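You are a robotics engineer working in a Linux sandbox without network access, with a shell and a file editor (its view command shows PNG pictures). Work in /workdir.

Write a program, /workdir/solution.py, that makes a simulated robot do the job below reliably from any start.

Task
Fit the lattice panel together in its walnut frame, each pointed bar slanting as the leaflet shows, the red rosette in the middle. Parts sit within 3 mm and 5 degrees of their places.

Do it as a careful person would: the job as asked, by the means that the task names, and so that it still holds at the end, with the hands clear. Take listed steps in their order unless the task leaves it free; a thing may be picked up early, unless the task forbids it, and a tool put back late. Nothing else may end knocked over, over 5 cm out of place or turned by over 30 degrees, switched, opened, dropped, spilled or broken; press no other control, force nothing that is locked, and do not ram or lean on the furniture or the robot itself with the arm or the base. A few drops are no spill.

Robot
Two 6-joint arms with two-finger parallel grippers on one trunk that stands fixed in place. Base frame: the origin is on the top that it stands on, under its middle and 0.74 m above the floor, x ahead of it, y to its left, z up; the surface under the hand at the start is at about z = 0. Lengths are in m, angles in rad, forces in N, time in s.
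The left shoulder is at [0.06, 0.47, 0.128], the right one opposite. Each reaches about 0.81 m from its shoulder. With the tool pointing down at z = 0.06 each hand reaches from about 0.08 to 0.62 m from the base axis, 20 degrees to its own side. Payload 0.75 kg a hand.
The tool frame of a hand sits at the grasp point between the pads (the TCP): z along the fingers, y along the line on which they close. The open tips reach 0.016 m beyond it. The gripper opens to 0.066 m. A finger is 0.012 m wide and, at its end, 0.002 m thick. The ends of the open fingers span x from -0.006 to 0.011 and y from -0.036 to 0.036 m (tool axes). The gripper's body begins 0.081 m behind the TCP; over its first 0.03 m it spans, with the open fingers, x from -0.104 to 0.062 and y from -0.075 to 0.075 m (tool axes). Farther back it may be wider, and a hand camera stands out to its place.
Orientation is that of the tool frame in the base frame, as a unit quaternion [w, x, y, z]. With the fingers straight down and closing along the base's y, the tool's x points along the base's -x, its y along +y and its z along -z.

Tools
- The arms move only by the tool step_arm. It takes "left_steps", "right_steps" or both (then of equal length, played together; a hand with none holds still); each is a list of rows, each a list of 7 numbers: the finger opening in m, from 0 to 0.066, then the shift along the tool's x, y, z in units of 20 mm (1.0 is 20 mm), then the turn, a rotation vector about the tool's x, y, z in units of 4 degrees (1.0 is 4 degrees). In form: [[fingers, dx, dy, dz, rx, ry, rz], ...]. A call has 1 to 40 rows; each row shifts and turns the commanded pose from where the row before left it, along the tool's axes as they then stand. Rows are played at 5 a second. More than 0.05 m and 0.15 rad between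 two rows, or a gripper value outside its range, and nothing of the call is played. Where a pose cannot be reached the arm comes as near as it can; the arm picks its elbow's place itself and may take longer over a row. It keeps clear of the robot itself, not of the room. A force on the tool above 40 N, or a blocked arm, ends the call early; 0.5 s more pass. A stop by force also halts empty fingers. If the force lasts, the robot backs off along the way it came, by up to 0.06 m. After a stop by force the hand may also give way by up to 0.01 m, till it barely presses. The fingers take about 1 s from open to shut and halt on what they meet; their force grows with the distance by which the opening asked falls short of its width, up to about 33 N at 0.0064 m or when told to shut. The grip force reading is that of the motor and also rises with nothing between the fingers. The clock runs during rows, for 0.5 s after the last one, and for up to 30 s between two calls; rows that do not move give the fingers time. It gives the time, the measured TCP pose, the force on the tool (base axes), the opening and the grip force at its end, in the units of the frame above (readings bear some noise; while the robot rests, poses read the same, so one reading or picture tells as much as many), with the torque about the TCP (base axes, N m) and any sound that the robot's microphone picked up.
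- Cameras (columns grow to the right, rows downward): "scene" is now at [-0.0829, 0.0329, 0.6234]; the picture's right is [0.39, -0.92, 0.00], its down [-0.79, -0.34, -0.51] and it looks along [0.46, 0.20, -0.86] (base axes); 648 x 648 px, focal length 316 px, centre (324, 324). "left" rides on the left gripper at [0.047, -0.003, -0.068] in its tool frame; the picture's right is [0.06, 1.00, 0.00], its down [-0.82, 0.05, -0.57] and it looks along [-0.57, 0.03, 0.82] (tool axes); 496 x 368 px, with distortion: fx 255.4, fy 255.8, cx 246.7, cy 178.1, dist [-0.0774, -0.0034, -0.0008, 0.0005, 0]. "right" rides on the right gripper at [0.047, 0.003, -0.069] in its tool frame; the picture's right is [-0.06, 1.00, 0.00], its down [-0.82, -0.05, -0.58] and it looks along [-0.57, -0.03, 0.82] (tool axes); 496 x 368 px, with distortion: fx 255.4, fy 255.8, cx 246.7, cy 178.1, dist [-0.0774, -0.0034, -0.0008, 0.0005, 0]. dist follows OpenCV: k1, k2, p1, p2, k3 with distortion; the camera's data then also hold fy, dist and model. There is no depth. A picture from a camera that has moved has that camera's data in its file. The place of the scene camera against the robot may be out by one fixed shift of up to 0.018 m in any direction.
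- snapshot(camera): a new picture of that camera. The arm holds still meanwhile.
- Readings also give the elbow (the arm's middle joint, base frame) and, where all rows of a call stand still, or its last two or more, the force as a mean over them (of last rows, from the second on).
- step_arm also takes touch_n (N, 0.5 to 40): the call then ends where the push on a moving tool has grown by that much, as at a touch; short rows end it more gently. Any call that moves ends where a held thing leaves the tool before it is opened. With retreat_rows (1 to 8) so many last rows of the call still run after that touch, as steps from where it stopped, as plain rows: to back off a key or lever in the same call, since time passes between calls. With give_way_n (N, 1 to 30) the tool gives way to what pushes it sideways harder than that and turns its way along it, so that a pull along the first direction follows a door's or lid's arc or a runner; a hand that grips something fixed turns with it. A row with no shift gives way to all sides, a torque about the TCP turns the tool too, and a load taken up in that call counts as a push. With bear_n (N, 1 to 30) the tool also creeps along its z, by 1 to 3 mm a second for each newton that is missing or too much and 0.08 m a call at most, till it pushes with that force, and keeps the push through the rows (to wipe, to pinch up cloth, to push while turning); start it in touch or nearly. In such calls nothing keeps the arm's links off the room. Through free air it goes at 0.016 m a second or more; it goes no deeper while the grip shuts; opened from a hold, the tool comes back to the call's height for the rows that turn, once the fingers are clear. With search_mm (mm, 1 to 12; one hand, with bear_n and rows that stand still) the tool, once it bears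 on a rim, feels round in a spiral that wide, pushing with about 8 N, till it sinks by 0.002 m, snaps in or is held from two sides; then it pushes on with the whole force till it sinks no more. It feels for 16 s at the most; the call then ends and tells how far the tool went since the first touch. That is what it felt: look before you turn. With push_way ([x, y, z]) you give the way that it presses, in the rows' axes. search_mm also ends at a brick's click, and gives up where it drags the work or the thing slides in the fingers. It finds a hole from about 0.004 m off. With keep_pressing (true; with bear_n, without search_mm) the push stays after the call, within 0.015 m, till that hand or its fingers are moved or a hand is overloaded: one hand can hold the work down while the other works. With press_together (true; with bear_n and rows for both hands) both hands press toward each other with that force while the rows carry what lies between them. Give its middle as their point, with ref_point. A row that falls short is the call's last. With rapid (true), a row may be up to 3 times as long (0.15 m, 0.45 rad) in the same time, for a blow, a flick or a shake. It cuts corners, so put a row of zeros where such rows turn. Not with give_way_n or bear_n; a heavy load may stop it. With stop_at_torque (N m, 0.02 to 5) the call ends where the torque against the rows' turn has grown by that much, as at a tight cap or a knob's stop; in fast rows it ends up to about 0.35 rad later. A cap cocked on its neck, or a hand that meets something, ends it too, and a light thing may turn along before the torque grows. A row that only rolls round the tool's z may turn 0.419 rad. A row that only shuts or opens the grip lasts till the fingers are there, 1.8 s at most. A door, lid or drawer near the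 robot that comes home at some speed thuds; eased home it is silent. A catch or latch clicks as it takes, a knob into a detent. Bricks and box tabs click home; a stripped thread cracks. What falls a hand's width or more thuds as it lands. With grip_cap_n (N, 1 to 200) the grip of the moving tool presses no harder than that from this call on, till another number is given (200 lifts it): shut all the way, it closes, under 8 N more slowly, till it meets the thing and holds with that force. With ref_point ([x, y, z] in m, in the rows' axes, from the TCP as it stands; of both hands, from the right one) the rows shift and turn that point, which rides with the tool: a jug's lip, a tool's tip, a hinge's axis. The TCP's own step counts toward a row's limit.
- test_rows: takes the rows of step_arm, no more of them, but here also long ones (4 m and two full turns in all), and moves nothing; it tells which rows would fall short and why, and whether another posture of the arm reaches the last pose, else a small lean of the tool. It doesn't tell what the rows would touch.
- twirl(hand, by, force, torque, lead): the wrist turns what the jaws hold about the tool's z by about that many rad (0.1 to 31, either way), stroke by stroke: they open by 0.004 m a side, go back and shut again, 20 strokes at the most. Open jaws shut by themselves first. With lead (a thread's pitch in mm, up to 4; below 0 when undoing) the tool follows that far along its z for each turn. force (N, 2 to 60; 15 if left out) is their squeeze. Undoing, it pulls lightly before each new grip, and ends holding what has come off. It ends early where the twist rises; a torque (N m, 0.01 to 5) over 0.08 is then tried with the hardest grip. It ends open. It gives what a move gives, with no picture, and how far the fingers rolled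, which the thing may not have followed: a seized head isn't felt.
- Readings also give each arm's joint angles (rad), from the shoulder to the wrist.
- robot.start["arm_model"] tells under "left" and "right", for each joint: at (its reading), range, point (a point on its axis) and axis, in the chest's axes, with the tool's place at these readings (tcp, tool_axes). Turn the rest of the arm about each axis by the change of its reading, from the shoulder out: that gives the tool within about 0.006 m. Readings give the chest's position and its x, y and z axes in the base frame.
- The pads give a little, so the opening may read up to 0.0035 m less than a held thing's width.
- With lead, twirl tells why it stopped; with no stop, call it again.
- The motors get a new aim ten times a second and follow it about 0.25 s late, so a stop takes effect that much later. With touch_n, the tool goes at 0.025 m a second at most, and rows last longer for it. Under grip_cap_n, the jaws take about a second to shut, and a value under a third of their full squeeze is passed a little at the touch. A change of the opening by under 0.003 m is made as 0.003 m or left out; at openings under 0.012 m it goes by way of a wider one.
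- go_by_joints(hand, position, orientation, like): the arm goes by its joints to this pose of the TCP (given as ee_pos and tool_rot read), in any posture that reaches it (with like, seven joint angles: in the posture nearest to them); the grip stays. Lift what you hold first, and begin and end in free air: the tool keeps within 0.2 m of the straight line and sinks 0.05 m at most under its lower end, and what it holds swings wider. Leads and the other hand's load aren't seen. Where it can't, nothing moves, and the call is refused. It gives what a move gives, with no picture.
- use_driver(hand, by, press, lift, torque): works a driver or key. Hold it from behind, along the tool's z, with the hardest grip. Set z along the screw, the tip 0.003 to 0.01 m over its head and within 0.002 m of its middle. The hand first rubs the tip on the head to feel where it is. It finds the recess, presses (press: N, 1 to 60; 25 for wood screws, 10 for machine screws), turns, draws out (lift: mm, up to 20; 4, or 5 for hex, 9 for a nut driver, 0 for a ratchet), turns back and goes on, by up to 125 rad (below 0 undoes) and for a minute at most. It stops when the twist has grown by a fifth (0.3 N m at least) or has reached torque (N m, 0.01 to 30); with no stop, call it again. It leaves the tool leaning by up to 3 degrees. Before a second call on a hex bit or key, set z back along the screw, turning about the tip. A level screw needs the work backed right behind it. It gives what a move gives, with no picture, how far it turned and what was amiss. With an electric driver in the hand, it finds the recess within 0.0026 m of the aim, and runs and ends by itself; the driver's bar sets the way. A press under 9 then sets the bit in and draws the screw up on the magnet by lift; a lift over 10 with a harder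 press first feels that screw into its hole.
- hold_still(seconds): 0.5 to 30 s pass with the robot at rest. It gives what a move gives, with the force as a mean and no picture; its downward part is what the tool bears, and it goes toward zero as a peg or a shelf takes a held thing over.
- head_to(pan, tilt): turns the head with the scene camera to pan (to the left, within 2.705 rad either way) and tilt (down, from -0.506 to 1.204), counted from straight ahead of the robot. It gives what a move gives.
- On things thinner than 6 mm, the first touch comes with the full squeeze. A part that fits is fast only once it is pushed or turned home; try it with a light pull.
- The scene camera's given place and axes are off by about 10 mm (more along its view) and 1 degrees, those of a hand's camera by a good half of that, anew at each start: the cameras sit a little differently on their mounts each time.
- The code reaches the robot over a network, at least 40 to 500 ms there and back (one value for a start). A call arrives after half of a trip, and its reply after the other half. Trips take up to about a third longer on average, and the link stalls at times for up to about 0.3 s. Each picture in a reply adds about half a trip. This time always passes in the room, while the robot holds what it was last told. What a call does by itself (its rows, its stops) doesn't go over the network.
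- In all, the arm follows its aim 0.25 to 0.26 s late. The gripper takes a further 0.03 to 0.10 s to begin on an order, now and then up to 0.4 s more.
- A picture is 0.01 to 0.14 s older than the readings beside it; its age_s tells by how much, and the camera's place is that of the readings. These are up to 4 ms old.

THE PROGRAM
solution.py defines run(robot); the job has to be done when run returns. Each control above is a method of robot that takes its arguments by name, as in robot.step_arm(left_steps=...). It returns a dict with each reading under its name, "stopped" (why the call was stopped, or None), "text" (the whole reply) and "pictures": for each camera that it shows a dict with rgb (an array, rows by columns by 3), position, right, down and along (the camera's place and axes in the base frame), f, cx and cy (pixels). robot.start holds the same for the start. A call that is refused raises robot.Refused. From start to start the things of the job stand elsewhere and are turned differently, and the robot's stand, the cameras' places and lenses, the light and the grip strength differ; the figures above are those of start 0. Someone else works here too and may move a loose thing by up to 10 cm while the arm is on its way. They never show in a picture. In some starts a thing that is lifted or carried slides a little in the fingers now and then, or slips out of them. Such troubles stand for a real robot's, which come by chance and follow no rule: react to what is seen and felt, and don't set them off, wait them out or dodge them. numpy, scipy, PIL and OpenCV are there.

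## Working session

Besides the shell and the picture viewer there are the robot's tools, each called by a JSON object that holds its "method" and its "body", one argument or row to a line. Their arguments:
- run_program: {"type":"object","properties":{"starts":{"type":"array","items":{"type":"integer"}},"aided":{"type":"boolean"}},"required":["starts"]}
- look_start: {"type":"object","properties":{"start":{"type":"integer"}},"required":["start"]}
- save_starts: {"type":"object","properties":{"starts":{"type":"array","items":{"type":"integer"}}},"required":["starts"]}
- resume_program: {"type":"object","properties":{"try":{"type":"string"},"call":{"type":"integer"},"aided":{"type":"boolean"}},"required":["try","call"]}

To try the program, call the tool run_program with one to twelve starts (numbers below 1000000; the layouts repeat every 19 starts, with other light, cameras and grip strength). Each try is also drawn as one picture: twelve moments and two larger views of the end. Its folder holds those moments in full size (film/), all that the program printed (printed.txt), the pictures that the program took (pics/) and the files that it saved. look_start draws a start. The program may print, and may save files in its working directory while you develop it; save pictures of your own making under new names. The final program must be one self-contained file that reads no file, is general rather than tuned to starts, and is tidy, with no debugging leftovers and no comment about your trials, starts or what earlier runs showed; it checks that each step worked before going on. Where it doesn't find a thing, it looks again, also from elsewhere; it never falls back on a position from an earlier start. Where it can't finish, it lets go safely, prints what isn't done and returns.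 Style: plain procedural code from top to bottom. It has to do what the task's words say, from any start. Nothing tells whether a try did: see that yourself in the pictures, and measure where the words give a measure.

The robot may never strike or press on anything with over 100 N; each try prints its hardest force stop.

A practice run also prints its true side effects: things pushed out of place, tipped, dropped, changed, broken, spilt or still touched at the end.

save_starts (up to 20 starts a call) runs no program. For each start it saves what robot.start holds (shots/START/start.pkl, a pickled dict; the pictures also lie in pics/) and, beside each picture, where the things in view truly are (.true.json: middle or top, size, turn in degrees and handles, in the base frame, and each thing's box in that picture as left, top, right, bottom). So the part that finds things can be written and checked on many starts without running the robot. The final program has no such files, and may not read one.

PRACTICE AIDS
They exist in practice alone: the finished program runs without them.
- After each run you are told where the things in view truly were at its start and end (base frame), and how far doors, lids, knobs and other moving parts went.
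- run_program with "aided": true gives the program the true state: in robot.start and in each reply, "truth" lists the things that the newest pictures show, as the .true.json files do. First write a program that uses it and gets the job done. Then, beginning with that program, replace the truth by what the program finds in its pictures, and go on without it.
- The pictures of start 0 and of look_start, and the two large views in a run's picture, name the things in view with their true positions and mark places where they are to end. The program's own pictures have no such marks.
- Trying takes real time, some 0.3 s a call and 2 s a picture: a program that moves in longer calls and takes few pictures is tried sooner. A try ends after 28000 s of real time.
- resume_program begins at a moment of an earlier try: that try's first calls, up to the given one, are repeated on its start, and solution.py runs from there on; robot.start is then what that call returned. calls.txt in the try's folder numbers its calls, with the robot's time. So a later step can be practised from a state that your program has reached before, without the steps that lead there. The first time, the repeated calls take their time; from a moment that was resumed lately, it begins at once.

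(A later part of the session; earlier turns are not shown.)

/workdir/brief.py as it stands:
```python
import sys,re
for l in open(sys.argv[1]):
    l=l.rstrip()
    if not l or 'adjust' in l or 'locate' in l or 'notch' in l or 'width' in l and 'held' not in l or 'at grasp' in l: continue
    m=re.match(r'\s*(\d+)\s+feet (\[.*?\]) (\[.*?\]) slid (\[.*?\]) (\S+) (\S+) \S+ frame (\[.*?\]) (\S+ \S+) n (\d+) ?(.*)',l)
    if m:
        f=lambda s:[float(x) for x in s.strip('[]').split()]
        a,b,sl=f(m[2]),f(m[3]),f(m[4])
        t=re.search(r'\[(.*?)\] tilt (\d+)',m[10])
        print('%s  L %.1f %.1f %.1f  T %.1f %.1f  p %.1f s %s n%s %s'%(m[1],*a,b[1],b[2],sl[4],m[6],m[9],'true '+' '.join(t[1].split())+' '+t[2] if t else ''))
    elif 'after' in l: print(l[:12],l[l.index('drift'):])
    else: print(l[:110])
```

{"method": "run_program", "body": {
  "starts": [406,407,413,414,415,416,417,418,419,420,421,422],
  "aided": true
}}

```text
start 406: the program ran to its end; ended at 843 s after 509 calls; force stops 0; side effects: none; picture: runs/024_start406/film.png
truly, at the start (base frame, m): walnut lattice frame middle [0.358, 0.07, 0.011], turned -96.0 degrees; notched maple strip middle [0.364, 0.214, 0.009], turned 179.0 degrees; notched maple strip middle [0.335, 0.295, 0.009], turned 0.0 degrees; notched maple strip middle [0.35, 0.247, 0.009], turned 0.0 degrees; notched maple strip middle [0.293, 0.361, 0.009], turned 5.0 degrees; pointed oak bar middle [0.284, -0.154, 0.009], turned 4.0 degrees; pointed oak bar middle [0.385, -0.281, 0.009], turned -53.0 degrees; pointed oak bar middle [0.213, -0.282, 0.009], turned -138.0 degrees; pointed oak bar middle [0.151, -0.043, 0.009], turned -163.0 degrees; pointed oak bar middle [0.308, -0.071,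 0.009], turned -178.0 degrees; pointed oak bar middle [0.44, -0.125, 0.009], turned 124.0 degrees; pointed oak bar middle [0.425, -0.362, 0.009], turned -34.0 degrees; pointed oak bar middle [0.372, -0.214, 0.009], turned -7.0 degrees; red rosette middle [0.24, 0.427, 0.013], turned 81.0 degrees; leaflet middle [0.6, 0.013, 0.133], turned -93.0 degrees; red caul middle [0.305, -0.415, 0.015], turned -90.0 degrees
truly, at the end (base frame, m): walnut lattice frame middle [0.355, 0.091, 0.011], turned -94.0 degrees; notched maple strip middle [0.387, 0.089, 0.015], turned 86.0 degrees; notched maple strip middle [0.353, 0.059, 0.015], turned -4.0 degrees; notched maple strip middle [0.323, 0.093, 0.015], turned -94.0 degrees; notched maple strip middle [0.357, 0.123, 0.015], turned -4.0 degrees; pointed oak bar middle [0.296, 0.158, 0.015], turned -139.0 degrees; pointed oak bar middle [0.291, 0.095, 0.015], turned 131.0 degrees; pointed oak bar middle [0.35, 0.027, 0.015], turned -139.0 degrees; pointed oak bar middle [0.359, 0.155, 0.015], turned 41.0 degrees; pointed oak bar middle [0.423, 0.151, 0.015], turned 131.0 degrees; pointed oak bar middle [0.414, 0.023, 0.015], turned -139.0 degrees; pointed oak bar middle [0.419, 0.087, 0.015], turned 131.0 degrees; pointed oak bar middle [0.286, 0.032, 0.015], turned 131.0 degrees; red rosette middle [0.356, 0.091, 0.019], turned -58.0 degrees; red caul middle [0.305, -0.415, 0.015], turned -90.0 degrees; checkered strip middle [0.305, -0.472, 0.009], turned -90.0 degrees
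The panel is complete.
{' trail': 13, 'LOST': 1, 'SET DOWN': 1, 'NOT SEEN': 1, 'NO PANEL': 1, 'search': 1, ' back': 3} cpu 127

start 407: the program ran to its end; ended at 946 s after 464 calls; force stops 0; side effects: none; picture: runs/024_start407/film.png
truly, at the start (base frame, m): walnut lattice frame middle [0.346, 0.061, 0.011], turned -87.0 degrees; notched maple strip middle [0.307, 0.235, 0.009], turned 16.0 degrees; notched maple strip middle [0.332, 0.303, 0.009], turned 8.0 degrees; notched maple strip middle [0.436, 0.396, 0.009], turned -172.0 degrees; notched maple strip middle [0.33, 0.345, 0.009], turned 0.0 degrees; pointed oak bar middle [0.248, -0.08, 0.009], turned -176.0 degrees; pointed oak bar middle [0.268, -0.244, 0.009], turned -162.0 degrees; pointed oak bar middle [0.128, -0.296, 0.009], turned -16.0 degrees; pointed oak bar middle [0.462, -0.121, 0.009], turned 96.0 degrees; pointed oak bar middle [0.378, -0.326, 0.009], turned 49.0 degrees; pointed oak bar middle [0.121, -0.165, 0.009], turned 170.0 degrees; pointed oak bar middle [0.177, 0.142, 0.009], turned -61.0 degrees; pointed oak bar middle [0.416, -0.224, 0.009], turned 161.0 degrees; red rosette middle [0.374, 0.473, 0.013], turned 112.0 degrees; leaflet middle [0.61, 0.021, 0.133], turned -94.0 degrees; red caul middle [0.305, -0.415, 0.015], turned -90.0 degrees
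truly, at the end (base frame, m): walnut lattice frame middle [0.352, 0.052, 0.011], turned -85.0 degrees; notched maple strip middle [0.384, 0.054, 0.015], turned 95.0 degrees; notched maple strip middle [0.349, 0.084, 0.015], turned -175.0 degrees; notched maple strip middle [0.32, 0.049, 0.015], turned 95.0 degrees; notched maple strip middle [0.355, 0.019, 0.015], turned 5.0 degrees; pointed oak bar middle [0.416, 0.056, 0.015], turned 141.0 degrees; pointed oak bar middle [0.294, -0.018, 0.015], turned -40.0 degrees; pointed oak bar middle [0.346, 0.115, 0.015], turned -130.0 degrees; pointed oak bar middle [0.422, -0.006, 0.015], turned -130.0 degrees; pointed oak bar middle [0.358, -0.012, 0.015], turned 50.0 degrees; pointed oak bar middle [0.283, 0.11, 0.015], turned 51.0 degrees; pointed oak bar middle [0.41, 0.121, 0.015], turned -39.0 degrees; pointed oak bar middle [0.288, 0.046, 0.015], turned -40.0 degrees; red rosette middle [0.352, 0.051, 0.019], turned -42.0 degrees; red caul middle [0.305, -0.415, 0.015], turned -90.0 degrees; checkered strip middle [0.305, -0.472, 0.009], turned -90.0 degrees
The panel is complete.
{'RETRY': 1, ' trail': 13} cpu 94

start 413: the program ran to its end; ended at 746 s after 469 calls; force stops 0; side effects: none; picture: runs/024_start413/film.png
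truly, at the start (base frame, m): walnut lattice frame middle [0.343, 0.061, 0.011], turned -84.0 degrees; notched maple strip middle [0.302, 0.205, 0.009], turned -2.0 degrees; notched maple strip middle [0.307, 0.288, 0.009], turned 2.0 degrees; notched maple strip middle [0.351, 0.24, 0.009], turned -176.0 degrees; notched maple strip middle [0.312, 0.343, 0.009], turned -10.0 degrees; pointed oak bar middle [0.135, -0.111, 0.009], turned 156.0 degrees; pointed oak bar middle [0.335, -0.214, 0.009], turned -90.0 degrees; pointed oak bar middle [0.263, -0.31, 0.009], turned 172.0 degrees; pointed oak bar middle [0.204, -0.178, 0.009], turned 0.0 degrees; pointed oak bar middle [0.165, -0.007, 0.009], turned 56.0 degrees; pointed oak bar middle [0.4, -0.145, 0.009], turned 0.0 degrees; pointed oak bar middle [0.214, -0.245, 0.009], turned 67.0 degrees; pointed oak bar middle [0.447, -0.263, 0.009], turned -175.0 degrees; red rosette middle [0.366, 0.431, 0.013], turned 156.0 degrees; leaflet middle [0.585, -0.024, 0.133], turned -94.0 degrees; red caul middle [0.305, -0.415, 0.015], turned -90.0 degrees
truly, at the end (base frame, m): walnut lattice frame middle [0.351, 0.066, 0.011], turned -88.0 degrees; notched maple strip middle [0.319, 0.065, 0.015], turned -88.0 degrees; notched maple strip middle [0.353, 0.034, 0.015], turned 2.0 degrees; notched maple strip middle [0.383, 0.067, 0.015], turned 92.0 degrees; notched maple strip middle [0.35, 0.098, 0.015], turned -178.0 degrees; pointed oak bar middle [0.413, 0.132, 0.015], turned -42.0 degrees; pointed oak bar middle [0.285, 0.128, 0.015], turned -132.0 degrees; pointed oak bar middle [0.418, 0.005, 0.015], turned -133.0 degrees; pointed oak bar middle [0.29, -0.001, 0.015], turned 138.0 degrees; pointed oak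 bar middle [0.415, 0.069, 0.015], turned 138.0 degrees; pointed oak bar middle [0.349, 0.13, 0.015], turned 47.0 degrees; pointed oak bar middle [0.354, 0.002, 0.015], turned 47.0 degrees; pointed oak bar middle [0.287, 0.064, 0.015], turned -43.0 degrees; red rosette middle [0.352, 0.066, 0.019], turned 1.0 degrees; red caul middle [0.305, -0.415, 0.015], turned -90.0 degrees; checkered strip middle [0.305, -0.472, 0.009], turned -90.0 degrees
The panel is complete.
{'RETRY': 1, ' trail': 14, ' ease': 2} cpu 90

start 414: the program ran to its end; ended at 804 s after 493 calls; force stops 0; side effects: none; picture: runs/024_start414/film.png
truly, at the start (base frame, m): walnut lattice frame middle [0.359, 0.156, 0.011], turned -81.0 degrees; notched maple strip middle [0.107, 0.151, 0.009], turned -121.0 degrees; notched maple strip middle [0.36, 0.356, 0.009], turned 9.0 degrees; notched maple strip middle [0.35, 0.307, 0.009], turned 4.0 degrees; notched maple strip middle [0.366, 0.434, 0.009], turned 1.0 degrees; pointed oak bar middle [0.372, -0.027, 0.009], turned 171.0 degrees; pointed oak bar middle [0.372, -0.306, 0.009], turned 25.0 degrees; pointed oak bar middle [0.483, -0.143, 0.009], turned 141.0 degrees; pointed oak bar middle [0.271, -0.17, 0.009], turned -127.0 degrees; pointed oak bar middle [0.102, 0.006, 0.009], turned 146.0 degrees; pointed oak bar middle [0.086, -0.133, 0.009], turned 163.0 degrees; pointed oak bar middle [0.198, 0.053, 0.009], turned -110.0 degrees; pointed oak bar middle [0.256, -0.245, 0.009], turned 7.0 degrees; red rosette middle [0.217, 0.463, 0.013], turned -85.0 degrees; red caul middle [0.305, -0.365, 0.015], turned -90.0 degrees; leaflet middle [0.607, 0.13, 0.133], turned -93.0 degrees
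truly, at the end (base frame, m): walnut lattice frame middle [0.369, 0.163, 0.011], turned -81.0 degrees; notched maple strip middle [0.338, 0.158, 0.015], turned -81.0 degrees; notched maple strip middle [0.364, 0.195, 0.015], turned -171.0 degrees; notched maple strip middle [0.4, 0.168, 0.015], turned -81.0 degrees; notched maple strip middle [0.374, 0.131, 0.015], turned 9.0 degrees; pointed oak bar middle [0.359, 0.226, 0.015], turned 54.0 degrees; pointed oak bar middle [0.442, 0.11, 0.015], turned 54.0 degrees; pointed oak bar middle [0.379, 0.1, 0.015], turned -126.0 degrees; pointed oak bar middle [0.306, 0.153, 0.015], turned 144.0 degrees; pointed oak bar middle [0.296, 0.217, 0.015], turned 54.0 degrees; pointed oak bar middle [0.432, 0.172, 0.015], turned -35.0 degrees; pointed oak bar middle [0.316, 0.09, 0.015], turned 144.0 degrees; pointed oak bar middle [0.422, 0.236, 0.015], turned 145.0 degrees; red rosette middle [0.369, 0.164, 0.019], turned 150.0 degrees; checkered strip middle [0.306, -0.48, 0.009], turned 90.0 degrees; checkered strip middle [0.305, -0.422, 0.009], turned -90.0 degrees
The panel is complete.
{' trail': 14, 'SET DOWN': 3} cpu 102

start 415: the program ran to its end; ended at 744 s after 461 calls; force stops 0; side effects: none; picture: runs/024_start415/film.png
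truly, at the start (base frame, m): walnut lattice frame middle [0.365, 0.039, 0.011], turned 170.0 degrees; notched maple strip middle [0.302, 0.202, 0.009], turned 8.0 degrees; notched maple strip middle [0.458, 0.288, 0.009], turned 16.0 degrees; notched maple strip middle [0.368, 0.399, 0.009], turned -3.0 degrees; notched maple strip middle [0.337, 0.344, 0.009], turned -3.0 degrees; pointed oak bar middle [0.139, -0.258, 0.009], turned 43.0 degrees; pointed oak bar middle [0.424, -0.317, 0.009], turned -121.0 degrees; pointed oak bar middle [0.186, 0.028, 0.009], turned -108.0 degrees; pointed oak bar middle [0.297, -0.214, 0.009], turned 6.0 degrees; pointed oak bar middle [0.247, -0.165, 0.009], turned 177.0 degrees; pointed oak bar middle [0.359, -0.156, 0.009], turned -140.0 degrees; pointed oak bar middle [0.127, -0.024, 0.009], turned 55.0 degrees; pointed oak bar middle [0.317, -0.281, 0.009], turned 34.0 degrees; red rosette middle [0.167, 0.333, 0.013], turned 64.0 degrees; red caul middle [0.305, -0.415, 0.015], turned -90.0 degrees; leaflet middle [0.607, 0.026, 0.133], turned -90.0 degrees
truly, at the end (base frame, m): 
The panel is complete.
{' trail': 13, ' ease': 1} cpu 90

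start 416: the program ran to its end; ended at 1011 s after 493 calls; force stops 0; side effects: none; picture: runs/024_start416/film.png
truly, at the start (base frame, m): walnut lattice frame middle [0.345, 0.04, 0.011], turned 89.0 degrees; notched maple strip middle [0.337, 0.361, 0.009], turned 66.0 degrees; notched maple strip middle [0.317, 0.203, 0.009], turned 6.0 degrees; notched maple strip middle [0.168, -0.077, 0.009], turned 99.0 degrees; notched maple strip middle [0.33, 0.245, 0.009], turned 0.0 degrees; pointed oak bar middle [0.327, -0.388, 0.009], turned 166.0 degrees; pointed oak bar middle [0.299, -0.193, 0.009], turned -44.0 degrees; pointed oak bar middle [0.412, -0.318, 0.009], turned 35.0 degrees; pointed oak bar middle [0.198, -0.452, 0.009], turned -24.0 degrees; pointed oak bar middle [0.25, -0.299, 0.009], turned -125.0 degrees; pointed oak bar middle [0.417, -0.163, 0.009], turned -125.0 degrees; pointed oak bar middle [0.336, -0.264, 0.009], turned 1.0 degrees; pointed oak bar middle [0.202, -0.361, 0.009], turned -171.0 degrees; red rosette middle [0.104, 0.304, 0.013], turned 99.0 degrees; red caul middle [0.305, -0.515, 0.015], turned -90.0 degrees; checkered strip middle [0.305, -0.572, 0.009], turned -90.0 degrees
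truly, at the end (base frame, m): walnut lattice frame middle [0.341, 0.033, 0.011], turned 86.0 degrees; notched maple strip middle [0.373, 0.03, 0.015], turned -94.0 degrees; notched maple strip middle [0.343, 0.064, 0.015], turned -4.0 degrees; notched maple strip middle [0.309, 0.035, 0.015], turned 86.0 degrees; notched maple strip middle [0.339, 0.0, 0.015], turned -4.0 degrees; pointed oak bar middle [0.336, -0.031, 0.015], turned -139.0 degrees; pointed oak bar middle [0.404, 0.027, 0.015], turned 131.0 degrees; pointed oak bar middle [0.4, -0.036, 0.015], turned 40.0 degrees; pointed oak bar middle [0.277, 0.037, 0.015], turned -49.0 degrees; pointed oak bar middle [0.272, -0.027, 0.015], turned -49.0 degrees; pointed oak bar middle [0.281, 0.101, 0.015], turned -139.0 degrees; pointed oak bar middle [0.345, 0.097, 0.015], turned 41.0 degrees; pointed oak bar middle [0.409, 0.092, 0.015], turned 131.0 degrees; red rosette middle [0.341, 0.033, 0.019], turned 30.0 degrees; red caul middle [0.305, -0.515, 0.015], turned -90.0 degrees; checkered strip middle [0.305, -0.572, 0.009], turned -90.0 degrees
The panel is complete.
{' trail': 13, 'SET DOWN': 2} cpu 100

start 417: the program ran to its end; ended at 829 s after 449 calls; force stops 0; side effects: none; picture: runs/024_start417/film.png
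truly, at the start (base frame, m): walnut lattice frame middle [0.346, 0.007, 0.011], turned -92.0 degrees; notched maple strip middle [0.165, 0.187, 0.009], turned 114.0 degrees; notched maple strip middle [0.362, 0.249, 0.009], turned -8.0 degrees; notched maple strip middle [0.372, 0.2, 0.009], turned 0.0 degrees; notched maple strip middle [0.439, 0.314, 0.009], turned -13.0 degrees; pointed oak bar middle [0.103, -0.11, 0.009], turned 59.0 degrees; pointed oak bar middle [0.317, -0.209, 0.009], turned -1.0 degrees; pointed oak bar middle [0.14, -0.332, 0.009], turned -137.0 degrees; pointed oak bar middle [0.279, -0.326, 0.009], turned -146.0 degrees; pointed oak bar middle [0.297, -0.127, 0.009], turned -4.0 degrees; pointed oak bar middle [0.414, -0.18, 0.009], turned 28.0 degrees; pointed oak bar middle [0.123, 0.039, 0.009], turned 18.0 degrees; pointed oak bar middle [0.219, -0.206, 0.009], turned 127.0 degrees; red rosette middle [0.396, 0.421, 0.013], turned 77.0 degrees; leaflet middle [0.615, -0.022, 0.133], turned -89.0 degrees; red caul middle [0.305, -0.465, 0.015], turned -90.0 degrees
truly, at the end (base frame, m): 
The panel is complete.
{' trail': 13, ' ease': 2} cpu 88

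start 418: the program ran to its end; ended at 742 s after 472 calls; force stops 0; side effects: none; picture: runs/024_start418/film.png
truly, at the start (base frame, m): walnut lattice frame middle [0.337, 0.203, 0.011], turned 101.0 degrees; notched maple strip middle [0.216, 0.636, 0.009], turned -163.0 degrees; notched maple strip middle [0.366, 0.378, 0.009], turned 13.0 degrees; notched maple strip middle [0.545, 0.456, 0.009], turned 14.0 degrees; notched maple strip middle [0.314, 0.429, 0.009], turned 2.0 degrees; pointed oak bar middle [0.141, -0.193, 0.009], turned 133.0 degrees; pointed oak bar middle [0.151, 0.085, 0.009], turned -89.0 degrees; pointed oak bar middle [0.199, -0.065, 0.009], turned 5.0 degrees; pointed oak bar middle [0.328, -0.265, 0.009], turned 171.0 degrees; pointed oak bar middle [0.143, 0.194, 0.009], turned -141.0 degrees; pointed oak bar middle [0.331, 0.003, 0.009], turned 83.0 degrees; pointed oak bar middle [0.441, -0.239, 0.009], turned -169.0 degrees; pointed oak bar middle [0.452, -0.001, 0.009], turned -28.0 degrees; red rosette middle [0.223, 0.516, 0.013], turned -49.0 degrees; checkered strip middle [0.306, -0.43, 0.009], turned 90.0 degrees; checkered strip middle [0.3, -0.488, 0.009], turned -90.0 degrees
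truly, at the end (base frame, m): 
The panel is complete.
{' trail': 13, 'SET DOWN': 2} cpu 100

start 419: the program ran to its end; ended at 1285 s after 615 calls; force stops 0; side effects: none; picture: runs/024_start419/film.png
truly, at the start (base frame, m): walnut lattice frame middle [0.305, 0.176, 0.011], turned -86.0 degrees; notched maple strip middle [0.346, 0.312, 0.009], turned 0.0 degrees; notched maple strip middle [0.271, 0.4, 0.009], turned -13.0 degrees; notched maple strip middle [0.401, 0.349, 0.009], turned -3.0 degrees; notched maple strip middle [0.391, 0.469, 0.009], turned -2.0 degrees; pointed oak bar middle [0.513, 0.012, 0.009], turned -19.0 degrees; pointed oak bar middle [0.372, -0.025, 0.009], turned 142.0 degrees; pointed oak bar middle [0.216, -0.263, 0.009], turned 4.0 degrees; pointed oak bar middle [0.434, -0.177, 0.009], turned -173.0 degrees; pointed oak bar middle [0.376, -0.255, 0.009], turned 157.0 degrees; pointed oak bar middle [0.281, -0.194, 0.009], turned 17.0 degrees; pointed oak bar middle [0.213, 0.013, 0.009], turned 10.0 degrees; pointed oak bar middle [0.312, -0.012, 0.009], turned 98.0 degrees; red rosette middle [0.411, 0.53, 0.013], turned -147.0 degrees; leaflet middle [0.62, 0.269, 0.133], turned -91.0 degrees; red caul middle [0.305, -0.315, 0.015], turned -90.0 degrees
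truly, at the end (base frame, m): walnut lattice frame middle [0.131, 0.211, 0.011], turned -83.0 degrees; notched maple strip middle [0.163, 0.215, 0.015], turned -83.0 degrees; notched maple strip middle [0.135, 0.179, 0.015], turned -173.0 degrees; notched maple strip middle [0.1, 0.207, 0.015], turned -83.0 degrees; notched maple strip middle [0.127, 0.243, 0.015], turned -173.0 degrees; pointed oak bar middle [0.068, 0.203, 0.015], turned 142.0 degrees; pointed oak bar middle [0.123, 0.275, 0.015], turned 52.0 degrees; pointed oak bar middle [0.076, 0.14, 0.015], turned 143.0 degrees; pointed oak bar middle [0.14, 0.147, 0.015], turned -128.0 degrees; pointed oak bar middle [0.376, -0.255, 0.009], turned 157.0 degrees; pointed oak bar middle [0.203, 0.155, 0.015], turned 52.0 degrees; pointed oak bar middle [0.195, 0.219, 0.015], turned -37.0 degrees; pointed oak bar middle [0.187, 0.283, 0.015], turned 142.0 degrees; red rosette middle [0.131, 0.211, 0.019], turned 13.0 degrees; checkered strip middle [0.3, -0.488, 0.009], turned -90.0 degrees; checkered strip middle [0.306, -0.43, 0.009], turned 90.0 degrees
Not done; still not in place: pointed bar.
{'RETRY': 2, ' trail': 13, ' ease': 1, 'LOST': 1, 'SET DOWN': 2, 'FRAME MOVED': 2, 'search': 6} cpu 329

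start 420: the program ran to its end; ended at 965 s after 471 calls; force stops 0; side effects: none; picture: runs/024_start420/film.png
truly, at the start (base frame, m): walnut lattice frame middle [0.353, -0.079, 0.011], turned -177.0 degrees; notched maple strip middle [0.217, 0.156, 0.009], turned 8.0 degrees; notched maple strip middle [0.321, 0.221, 0.009], turned 0.0 degrees; notched maple strip middle [0.254, 0.089, 0.009], turned -173.0 degrees; notched maple strip middle [0.349, 0.268, 0.009], turned -13.0 degrees; pointed oak bar middle [0.176, -0.127, 0.009], turned 14.0 degrees; pointed oak bar middle [0.128, -0.045, 0.009], turned -166.0 degrees; pointed oak bar middle [0.462, -0.453, 0.009], turned 124.0 degrees; pointed oak bar middle [0.254, -0.248, 0.009], turned 34.0 degrees; pointed oak bar middle [0.422, -0.27, 0.009], turned 41.0 degrees; pointed oak bar middle [0.042, -0.26, 0.009], turned 54.0 degrees; pointed oak bar middle [0.293, -0.335, 0.009], turned 24.0 degrees; pointed oak bar middle [0.539, -0.336, 0.009], turned 158.0 degrees; red rosette middle [0.194, 0.357, 0.013], turned -176.0 degrees; leaflet middle [0.592, 0.08, 0.133], turned -91.0 degrees; red caul middle [0.305, -0.515, 0.015], turned -90.0 degrees
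truly, at the end (base frame, m): walnut lattice frame middle [0.355, -0.075, 0.011], turned -175.0 degrees; notched maple strip middle [0.387, -0.072, 0.015], turned 95.0 degrees; notched maple strip middle [0.358, -0.106, 0.015], turned -175.0 degrees; notched maple strip middle [0.323, -0.078, 0.015], turned -85.0 degrees; notched maple strip middle [0.352, -0.043, 0.015], turned 5.0 degrees; pointed oak bar middle [0.361, -0.138, 0.015], turned -130.0 degrees; pointed oak bar middle [0.413, -0.005, 0.015], turned -39.0 degrees; pointed oak bar middle [0.286, -0.017, 0.015], turned 51.0 degrees; pointed oak bar middle [0.349, -0.011, 0.015], turned 51.0 degrees; pointed oak bar middle [0.292, -0.081, 0.015], turned 140.0 degrees; pointed oak bar middle [0.419, -0.069, 0.015], turned 140.0 degrees; pointed oak bar middle [0.425, -0.132, 0.015], turned 50.0 degrees; pointed oak bar middle [0.297, -0.144, 0.015], turned 140.0 degrees; red rosette middle [0.355, -0.075, 0.019], turned -58.0 degrees; red caul middle [0.305, -0.515, 0.015], turned -90.0 degrees; checkered strip middle [0.305, -0.572, 0.009], turned -90.0 degrees
The panel is complete.
{' trail': 13, 'SET DOWN': 1} cpu 93

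start 421: the program ran to its end; ended at 824 s after 530 calls; force stops 0; side effects: none; picture: runs/024_start421/film.png
truly, at the start (base frame, m): walnut lattice frame middle [0.347, -0.002, 0.011], turned -94.0 degrees; notched maple strip middle [0.359, 0.209, 0.009], turned 0.0 degrees; notched maple strip middle [0.355, 0.245, 0.009], turned 7.0 degrees; notched maple strip middle [0.138, 0.027, 0.009], turned -79.0 degrees; notched maple strip middle [0.35, 0.162, 0.009], turned -13.0 degrees; pointed oak bar middle [0.26, -0.198, 0.009], turned -47.0 degrees; pointed oak bar middle [0.052, -0.233, 0.009], turned -47.0 degrees; pointed oak bar middle [0.461, -0.362, 0.009], turned -174.0 degrees; pointed oak bar middle [0.354, -0.303, 0.009], turned -127.0 degrees; pointed oak bar middle [0.257, -0.294, 0.009], turned -119.0 degrees; pointed oak bar middle [0.349, -0.205, 0.009], turned 64.0 degrees; pointed oak bar middle [0.444, -0.247, 0.009], turned 123.0 degrees; pointed oak bar middle [0.21, -0.413, 0.009], turned 30.0 degrees; red rosette middle [0.341, 0.403, 0.013], turned -39.0 degrees; red caul middle [0.305, -0.465, 0.015], turned -90.0 degrees; checkered strip middle [0.305, -0.522, 0.009], turned -90.0 degrees
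truly, at the end (base frame, m): walnut lattice frame middle [0.352, 0.0, 0.011], turned -94.0 degrees; notched maple strip middle [0.384, -0.003, 0.015], turned 86.0 degrees; notched maple strip middle [0.354, 0.031, 0.015], turned -4.0 degrees; notched maple strip middle [0.32, 0.002, 0.015], turned -94.0 degrees; notched maple strip middle [0.35, -0.032, 0.015], turned -4.0 degrees; pointed oak bar middle [0.288, 0.004, 0.015], turned -49.0 degrees; pointed oak bar middle [0.421, 0.059, 0.015], turned 131.0 degrees; pointed oak bar middle [0.293, 0.068, 0.015], turned -139.0 degrees; pointed oak bar middle [0.347, -0.064, 0.015], turned -139.0 degrees; pointed oak bar middle [0.284, -0.059, 0.015], turned -49.0 degrees; pointed oak bar middle [0.411, -0.069, 0.015], turned 41.0 degrees; pointed oak bar middle [0.357, 0.064, 0.015], turned -139.0 degrees; pointed oak bar middle [0.416, -0.005, 0.015], turned 131.0 degrees; red rosette middle [0.352, -0.001, 0.019], turned -88.0 degrees; red caul middle [0.305, -0.465, 0.015], turned -90.0 degrees; checkered strip middle [0.305, -0.522, 0.009], turned -90.0 degrees
The panel is complete.
{' trail': 14, 'LOST': 1, 'SET DOWN': 2, 'search': 1} cpu 126

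start 422: the program ran to its end; ended at 888 s after 464 calls; force stops 0; side effects: none; picture: runs/024_start422/film.png
truly, at the start (base frame, m): walnut lattice frame middle [0.362, 0.126, 0.011], turned -88.0 degrees; notched maple strip middle [0.163, 0.23, 0.009], turned -92.0 degrees; notched maple strip middle [0.371, 0.344, 0.009], turned 5.0 degrees; notched maple strip middle [0.292, 0.261, 0.009], turned 3.0 degrees; notched maple strip middle [0.343, 0.394, 0.009], turned -5.0 degrees; pointed oak bar middle [0.278, -0.116, 0.009], turned 104.0 degrees; pointed oak bar middle [0.138, -0.246, 0.009], turned -156.0 degrees; pointed oak bar middle [0.43, -0.053, 0.009], turned -10.0 degrees; pointed oak bar middle [0.141, 0.078, 0.009], turned -38.0 degrees; pointed oak bar middle [0.134, -0.074, 0.009], turned 89.0 degrees; pointed oak bar middle [0.268, -0.246, 0.009], turned 75.0 degrees; pointed oak bar middle [0.329, -0.236, 0.009], turned -100.0 degrees; pointed oak bar middle [0.411, -0.168, 0.009], turned -146.0 degrees; red rosette middle [0.216, 0.486, 0.013], turned -171.0 degrees; red caul middle [0.305, -0.365, 0.015], turned -90.0 degrees; leaflet middle [0.616, 0.053, 0.133], turned -90.0 degrees
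truly, at the end (base frame, m): 
The panel is complete.
{' trail': 13, 'SET DOWN': 1} cpu 96
```

```bash
cd /workdir; ls; wc -l src/*; python3 brief.py runs/024_start419/notes.txt | tail -80
```

```text
brief.py
build.py
cal.pkl
data
dbg.py
dev.py
e1.py
e2.py
e3.py
e4.py
e5.py
e6.py
e7.py
e8_tail.py
ed.py
exp1.py
exp2.py
explib.py
fits.pkl
ka.out
kb.out
kin.py
ksim.py
lib.py
measure.py
mont.py
moves.py
old
pics
replay.py
rows.py
rp1.out
rp2.out
rph.py
rph0.out
rph1.out
rphs.py
rpj.py
runs
shots
solution.py
src
start0
t1.out
t1.py
t10.py
t11.py
t12.out
t12.py
t13.py
t14.py
t15.py
t16.py
t17.py
t18.py
t19.py
t2.py
t20.py
t21.py
t22.py
t23.py
t24.py
t24a.out
t24b.out
t25.py
t26.py
t27.py
t28.py
t3.py
t30.py
t31.py
t32.py
t33.py
t34.py
t35.py
t35a.out
t35b.out
t36.py
t37.py
t38.py
t39.py
t4.py
t40.py
t41.py
t42.py
t43.py
t43a.out
t43b.out
t44.py
t45.py
t45a.out
t45b.out
t46.py
t47.py
t48.py
t49.py
t5.py
t50.py
t51.py
t52.py
t53.py
t54.py
t6.py
t7.py
t8.py
t9.py
v
   404 src/a_vision.py
   144 src/b_find.py
   321 src/c_arm.py
   223 src/d_survey.py
   136 src/e_plan.py
   259 src/f_see.py
   425 src/g_place.py
   309 src/vis0.py
   133 src/x_debug.py
  2354 total
 749 move rosette [134.7 215.   28. ] -> [0. 0.] left pitch -23 cost 13.9 direct 13.9
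 768 held slid [ 1.4  0.2 -0.2 -0.1  0.1  0. ] 0.96 0.96 77 width 53.6
773  L -2.4 -0.2 41.0  T -0.2 47.6  p 0.1 s 0.97 n143 true 0. 0. 44.7 11
 773   hover
775  L -3.9 0.0 24.3  T -0.1 30.9  p 0.1 s 0.97 n144 true -1.4 0.1 27.7 11
 775   lead
778  L -3.1 -0.1 9.8  T -0.4 16.5  p 0.1 s 0.94 n145 true -0.8 -0.6 13.7 11
 778   home
782  L -1.0 -0.4 9.5  T -0.2 20.8  p 0.2 s 0.98 n146 true 2.8 -0.3 14.7 18
 782   trail
794  L -0.3 -0.7 1.8  T -0.6 4.1  p 0.1 s 0.93 n147 true 0.6 -0.8 3.7 4
 794   down
797  L -1.0 0.1 3.0  T 0.1 3.3  p 0.1 s 0.93 n148 true -1.4 0.1 3.7 1
799  L -0.5 0.3 1.5  T 0.4 1.6  p 0.1 s 0.93 n149 true -1.4 0.1 1.7 0
 799   release [1.5 1.6]
 804   after drift [ 1.3 -2.7]
 810 inspect 0.90/42/-3.3 0.92/35/-1.4 0.91/16/-1.6 0.87/26/-1.6 0.89/36/-2.2 0.94/13/-5.0 0.96/24/-2.0 . 0.97
 814 inspect 0.85/36/-1.6 0.80/39/-1.5 0.96/23/-3.6 0.94/21/-2.2 0.87/39/-1.8 0.93/11/-6.4 0.95/18/-1.4 0.95/1
 817 inspect 0.83/43/-1.7 0.77/38/-1.4 0.93/28/-4.0 0.93/23/-2.5 0.87/47/-1.3 . 0.96/13/-4.0 0.97/20/-1.3 0.93
 817 move bar [158.   0.   9.] -> [-64.   0.] left pitch 33 cost 9.0 direct 9.0
 831 held slid [-1.   0.2  1.2 -0.4 -0.  -0.2] 0.90 0.90 36 width 6.9
836  L -2.5 2.6 40.3  T 1.6 48.2  p -0.0 s 0.93 n157 true -1.2 2.5 43.7 6
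 836   hover
837  L -1.2 -0.4 25.1  T -0.1 33.9  p -0.0 s 0.94 n158 true 0.7 0.2 28.7 7
839  L -1.4 -1.0 24.4  T -0.7 33.4  p 0.0 s 0.93 n159 true -0.1 -0.5 28.7 7
841  L -2.6 -0.2 23.5  T 0.1 32.6  p -0.0 s 0.96 n160 true -0.7 0.3 27.7 7
 841   lead
844  L -1.9 -0.5 8.7  T -0.2 17.7  p 0.0 s 0.93 n161 true -0.1 -0.5 12.7 7
 844   home
846  L -0.5 0.6 8.2  T 0.8 20.2  p -0.1 s 0.92 n162 true 2.1 0. 13.7 10
 846   trail
854  L -1.0 0.4 1.5  T 1.0 8.1  p 0.1 s 0.87 n163 true 1.5 0.8 4.7 5
 854   down
857  L 0.4 0.8 2.8  T 0.5 2.6  p -0.1 s 0.79 n164 true 0.7 0.2 2.7 0
860  L 0.0 1.2 -0.3  T 1.2 -0.1  p 0.1 s 0.93 n165 true 0.1 0.9 -0.3 0
 860   release [-0.3 -0.1]
 866   after drift [ 2.7 -3.1]
 866 move bar [ 218. -264.    9.] -> [-64. -64.] right pitch 0 cost 10.6 direct inf
 888 held slid [-0.7  0.2 -0.1  0.5  0.3  0. ] 0.98 0.98 41 width 6.9
 888 SET DOWN
 906 move bar [180. -75.   9.] -> [-64. -64.] left pitch 33 cost 11.0 direct 11.0
 927 held slid [-1.7  0.1  2.5  0.2  0.4 -0.2] 0.87 0.87 34 width 6.9
933  L -2.2 0.5 40.3  T 0.6 48.3  p -0.0 s 0.90 n173 true 0.5 0.9 44.7 6
 933   hover
934  L -2.3 1.0 23.7  T 0.9 32.6  p 0.1 s 0.85 n174 true 0.5 0.9 28.7 6
 934   lead
938  L -2.2 0.7 9.4  T 0.7 18.1  p -0.4 s 0.89 n175 true 0.5 0.9 13.7 7
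 938   home
940  L -1.6 -0.1 8.7  T 0.2 20.4  p -0.1 s 0.86 n176 true 1. -0.1 14.7 9
 940   trail
948  L -0.8 0.3 1.9  T 1.8 9.0  p 0.5 s 0.88 n177 true 0.4 0.7 4.7 5
 948   down
951  L -0.2 0.9 1.5  T 0.6 2.0  p 0.2 s 0.81 n178 true 0.4 0.7 1.7 1
954  L 0.1 0.8 -0.3  T 0.7 0.5  p 0.6 s 0.92 n179 true 0.4 0.7 -0.3 1
 954   release [-0.3  0.5]
 958   after drift [ 4.9 -4.5]
 977 survey [130.3 208.3] ['bar']
 993 inspect 0.95/42/-2.8 0.93/36/-1.7 0.91/18/-1.5 0.84/24/-1.6 0.85/36/-2.2 0.92/13/-4.9 0.94/24/-1.9 . 0.97
 998 inspect 0.91/34/-1.5 0.82/35/-1.7 0.93/19/-3.7 0.94/16/-2.5 0.88/40/-2.1 0.92/7/-5.9 0.97/18/-1.4 0.98/19
1001 inspect 0.82/41/-1.6 0.69/32/-1.4 0.94/22/-4.3 0.89/15/-2.9 0.88/45/-1.5 0.94/8/-6.1 0.95/11/-5.4 0.97/19
1001 fallen bar [157.5 303.7  35.3] yaw 1 lean [-7.8  1.9] support 0.18 met 8 n 184 true [187. 283.  15.] yaw 
1001 search 0 [('bar', 377, -254, 9)] [1, 1, 1, 1, 1, 1, 1, 1, 1, 1, 0, 1, 1]
1022 survey [134.3 212.3] ['bar']
1039 inspect 0.95/42/-2.7 0.94/35/-1.6 0.83/15/-1.5 0.87/22/-1.6 0.86/36/-2.4 0.94/13/-4.4 0.96/24/-1.6 . 0.97
1044 inspect 0.90/32/-1.5 0.84/34/-1.8 0.92/21/-3.8 0.94/15/-2.7 0.87/39/-2.2 0.93/8/-5.9 0.96/17/-1.6 0.98/19
1046 inspect 0.84/41/-1.7 0.78/32/-1.7 0.93/22/-4.2 0.91/16/-2.8 0.88/46/-1.6 . 0.95/11/-5.4 0.96/19/-1.3 0.93
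1046 search 1 [('bar', 377, -254, 9)] [1, 1, 1, 1, 1, 1, 1, 1, 1, 1, 0, 1, 1]
1112 survey [130.3 208.3] ['strip', 'bar']
1148 inspect 0.94/42/-2.9 0.93/35/-1.7 0.92/18/-1.4 0.84/24/-1.6 0.85/36/-2.5 0.94/13/-5.0 0.96/24/-1.9 . 0.96
1153 inspect 0.86/36/-1.3 0.80/35/-1.5 0.93/20/-3.6 0.93/15/-2.7 0.87/40/-2.1 . 0.97/20/-2.8 0.98/19/-1.3 0.91
1156 inspect 0.84/41/-1.5 0.75/32/-1.8 0.96/21/-4.3 0.90/16/-2.9 0.87/48/-1.4 . 0.96/11/-5.4 0.97/19/-1.4 0.93
1156 fallen bar [141.6 312.7  25.1] yaw 7 lean [-32.   -0.3] support 0.38 met 20 n 196 true [123. 275.  15.] y
1156 search 2 [('bar', 380, -257, 9)] [1, 1, 1, 1, 1, 1, 1, 1, 1, 1, 0, 1, 1]
1223 survey [134.3 212.3] ['strip', 'bar']
1260 inspect 0.92/42/-2.8 0.92/36/-1.7 0.89/15/-1.6 0.84/23/-1.7 0.83/36/-2.3 0.92/13/-4.5 0.96/24/-1.8 . 0.97
1264 inspect 0.90/34/-1.3 0.85/34/-1.8 0.92/19/-3.7 0.94/15/-2.7 0.88/40/-2.1 . 0.96/19/-1.3 0.98/19/-1.3 0.92
1267 inspect 0.84/41/-1.6 0.73/32/-1.8 0.95/22/-4.3 0.89/16/-2.8 0.86/48/-1.3 . 0.96/11/-5.5 0.97/19/-1.4 0.91
1267 fallen bar [ 24.1 235.   11.2] yaw 12 lean [ -1.2 -16.7] support 0.02 met 1 n 202 true [ 68. 203.  15.] y
1267 search 3 [('bar', 380, -257, 9)] [1, 1, 1, 1, 1, 1, 1, 1, 1, 1, 0, 1, 1]
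1267 done [1, 1, 1, 1, 1, 1, 1, 1, 1, 1, 0, 1, 1]
```

```bash
cd /workdir; python3 measure.py runs/024_*; ls runs/024_start419
```

```text
runs/024_start406 13 13 parts, worst xy 1.4 z 0.3 turn 0  //\ \.\ \//
runs/024_start407 13 13 parts, worst xy 1.6 z 0.3 turn 1  //\ \.\ \//
runs/024_start413 13 13 parts, worst xy 1.1 z 0.3 turn 1  //\ \.\ \//
runs/024_start414 13 13 parts, worst xy 1.0 z 0.3 turn 1  //\ \.\ \//
runs/024_start415 13 13 parts, worst xy 1.3 z 0.3 turn 1  //\ \.\ \//
runs/024_start416 13 13 parts, worst xy 1.8 z 0.3 turn 1  //\ \.\ \//
runs/024_start417 13 13 parts, worst xy 1.0 z 0.3 turn 0  //\ \.\ \//
runs/024_start418 13 12 parts, worst xy 1.1 z 0.3 turn 1  //\ \.\ \//
runs/024_start419 12 12 parts, worst xy 1.3 z 0.3 turn 1  //\ \.\ .//
runs/024_start420 13 13 parts, worst xy 1.4 z 0.3 turn 1  //\ \.\ \//
runs/024_start421 13 13 parts, worst xy 1.0 z 0.3 turn 0  //\ \.\ \//
runs/024_start422 13 13 parts, worst xy 1.4 z 0.3 turn 1  //\ \.\ \//
calls.txt
d001_locate.jpg
d002_locate.jpg
d003_held.jpg
d004_watch.jpg
d005_watch.jpg
d006_watch.jpg
d007_watch.jpg
d008_watch.jpg
d009_watch.jpg
d010_watch.jpg
d011_after.jpg
d012_locate.jpg
d013_locate.jpg
d014_locate.jpg
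d015_held.jpg
d016_watch.jpg
d017_watch.jpg
d018_watch.jpg
d019_watch.jpg
d020_watch.jpg
d021_watch.jpg
d022_watch.jpg
d023_watch.jpg
d024_after.jpg
d025_inspect.jpg
d026_inspect.jpg
d027_inspect.jpg
d028_locate.jpg
d029_locate.jpg
d030_held.jpg
d031_watch.jpg
d032_watch.jpg
d033_watch.jpg
d034_watch.jpg
d035_watch.jpg
d036_watch.jpg
d037_watch.jpg
d038_after.jpg
d039_locate.jpg
d040_locate.jpg
d041_held.jpg
d042_watch.jpg
d043_watch.jpg
d044_watch.jpg
d045_watch.jpg
d046_watch.jpg
d047_watch.jpg
d048_watch.jpg
d049_after.jpg
d050_inspect.jpg
d051_inspect.jpg
d052_inspect.jpg
d053_locate.jpg
d054_locate.jpg
d055_held.jpg
d056_watch.jpg
d057_watch.jpg
d058_watch.jpg
d059_watch.jpg
d060_watch.jpg
d061_watch.jpg
d062_watch.jpg
d063_after.jpg
d064_inspect.jpg
d065_inspect.jpg
d066_inspect.jpg
d067_locate.jpg
d068_locate.jpg
d069_held.jpg
d070_watch.jpg
d071_watch.jpg
d072_watch.jpg
d073_watch.jpg
d074_watch.jpg
d075_watch.jpg
d076_watch.jpg
d077_after.jpg
d078_locate.jpg
d079_locate.jpg
d080_held.jpg
d081_watch.jpg
d082_watch.jpg
d083_watch.jpg
d084_watch.jpg
d085_watch.jpg
d086_watch.jpg
d087_watch.jpg
d088_watch.jpg
d089_after.jpg
d090_locate.jpg
d091_locate.jpg
d092_held.jpg
d093_watch.jpg
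d094_watch.jpg
d095_watch.jpg
d096_watch.jpg
d097_watch.jpg
d098_watch.jpg
d099_watch.jpg
d100_after.jpg
d101_locate.jpg
d102_locate.jpg
d103_held.jpg
d104_watch.jpg
d105_watch.jpg
d106_watch.jpg
d107_watch.jpg
d108_watch.jpg
d109_watch.jpg
d110_watch.jpg
d111_after.jpg
d112_locate.jpg
d113_locate.jpg
d114_held.jpg
d115_watch.jpg
d116_watch.jpg
d117_watch.jpg
d118_watch.jpg
d119_watch.jpg
d120_watch.jpg
d121_watch.jpg
d122_after.jpg
d123_locate.jpg
d124_locate.jpg
d125_held.jpg
d126_watch.jpg
d127_watch.jpg
d128_inspect.jpg
d129_inspect.jpg
d130_inspect.jpg
d131_fallen.jpg
d132_fallen.jpg
d133_fallen.jpg
d134_inspect.jpg
d135_inspect.jpg
d136_inspect.jpg
d137_fallen.jpg
d138_fallen.jpg
d139_fallen.jpg
d140_locate.jpg
d141_locate.jpg
d142_held.jpg
d143_watch.jpg
d144_watch.jpg
d145_watch.jpg
d146_watch.jpg
d147_watch.jpg
d148_watch.jpg
d149_watch.jpg
d150_after.jpg
d151_inspect.jpg
d152_inspect.jpg
d153_inspect.jpg
d154_locate.jpg
d155_locate.jpg
d156_held.jpg
d157_watch.jpg
d158_watch.jpg
d159_watch.jpg
d160_watch.jpg
d161_watch.jpg
d162_watch.jpg
d163_watch.jpg
d164_watch.jpg
d165_watch.jpg
d166_after.jpg
d167_locate.jpg
d168_locate.jpg
d169_held.jpg
d170_locate.jpg
d171_locate.jpg
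d172_held.jpg
d173_watch.jpg
d174_watch.jpg
d175_watch.jpg
d176_watch.jpg
d177_watch.jpg
d178_watch.jpg
d179_watch.jpg
d180_after.jpg
d181_inspect.jpg
d182_inspect.jpg
d183_inspect.jpg
d184_fallen.jpg
d185_fallen.jpg
d186_fallen.jpg
d187_inspect.jpg
d188_inspect.jpg
d189_inspect.jpg
d190_fallen.jpg
d191_fallen.jpg
d192_fallen.jpg
d193_inspect.jpg
d194_inspect.jpg
d195_inspect.jpg
d196_fallen.jpg
d197_fallen.jpg
d198_fallen.jpg
d199_inspect.jpg
d200_inspect.jpg
d201_inspect.jpg
d202_fallen.jpg
d203_fallen.jpg
d204_fallen.jpg
film
film.png
follows.pkl
log.pkl
looks.pkl
notes.txt
pics
printed.txt
solution.py
```

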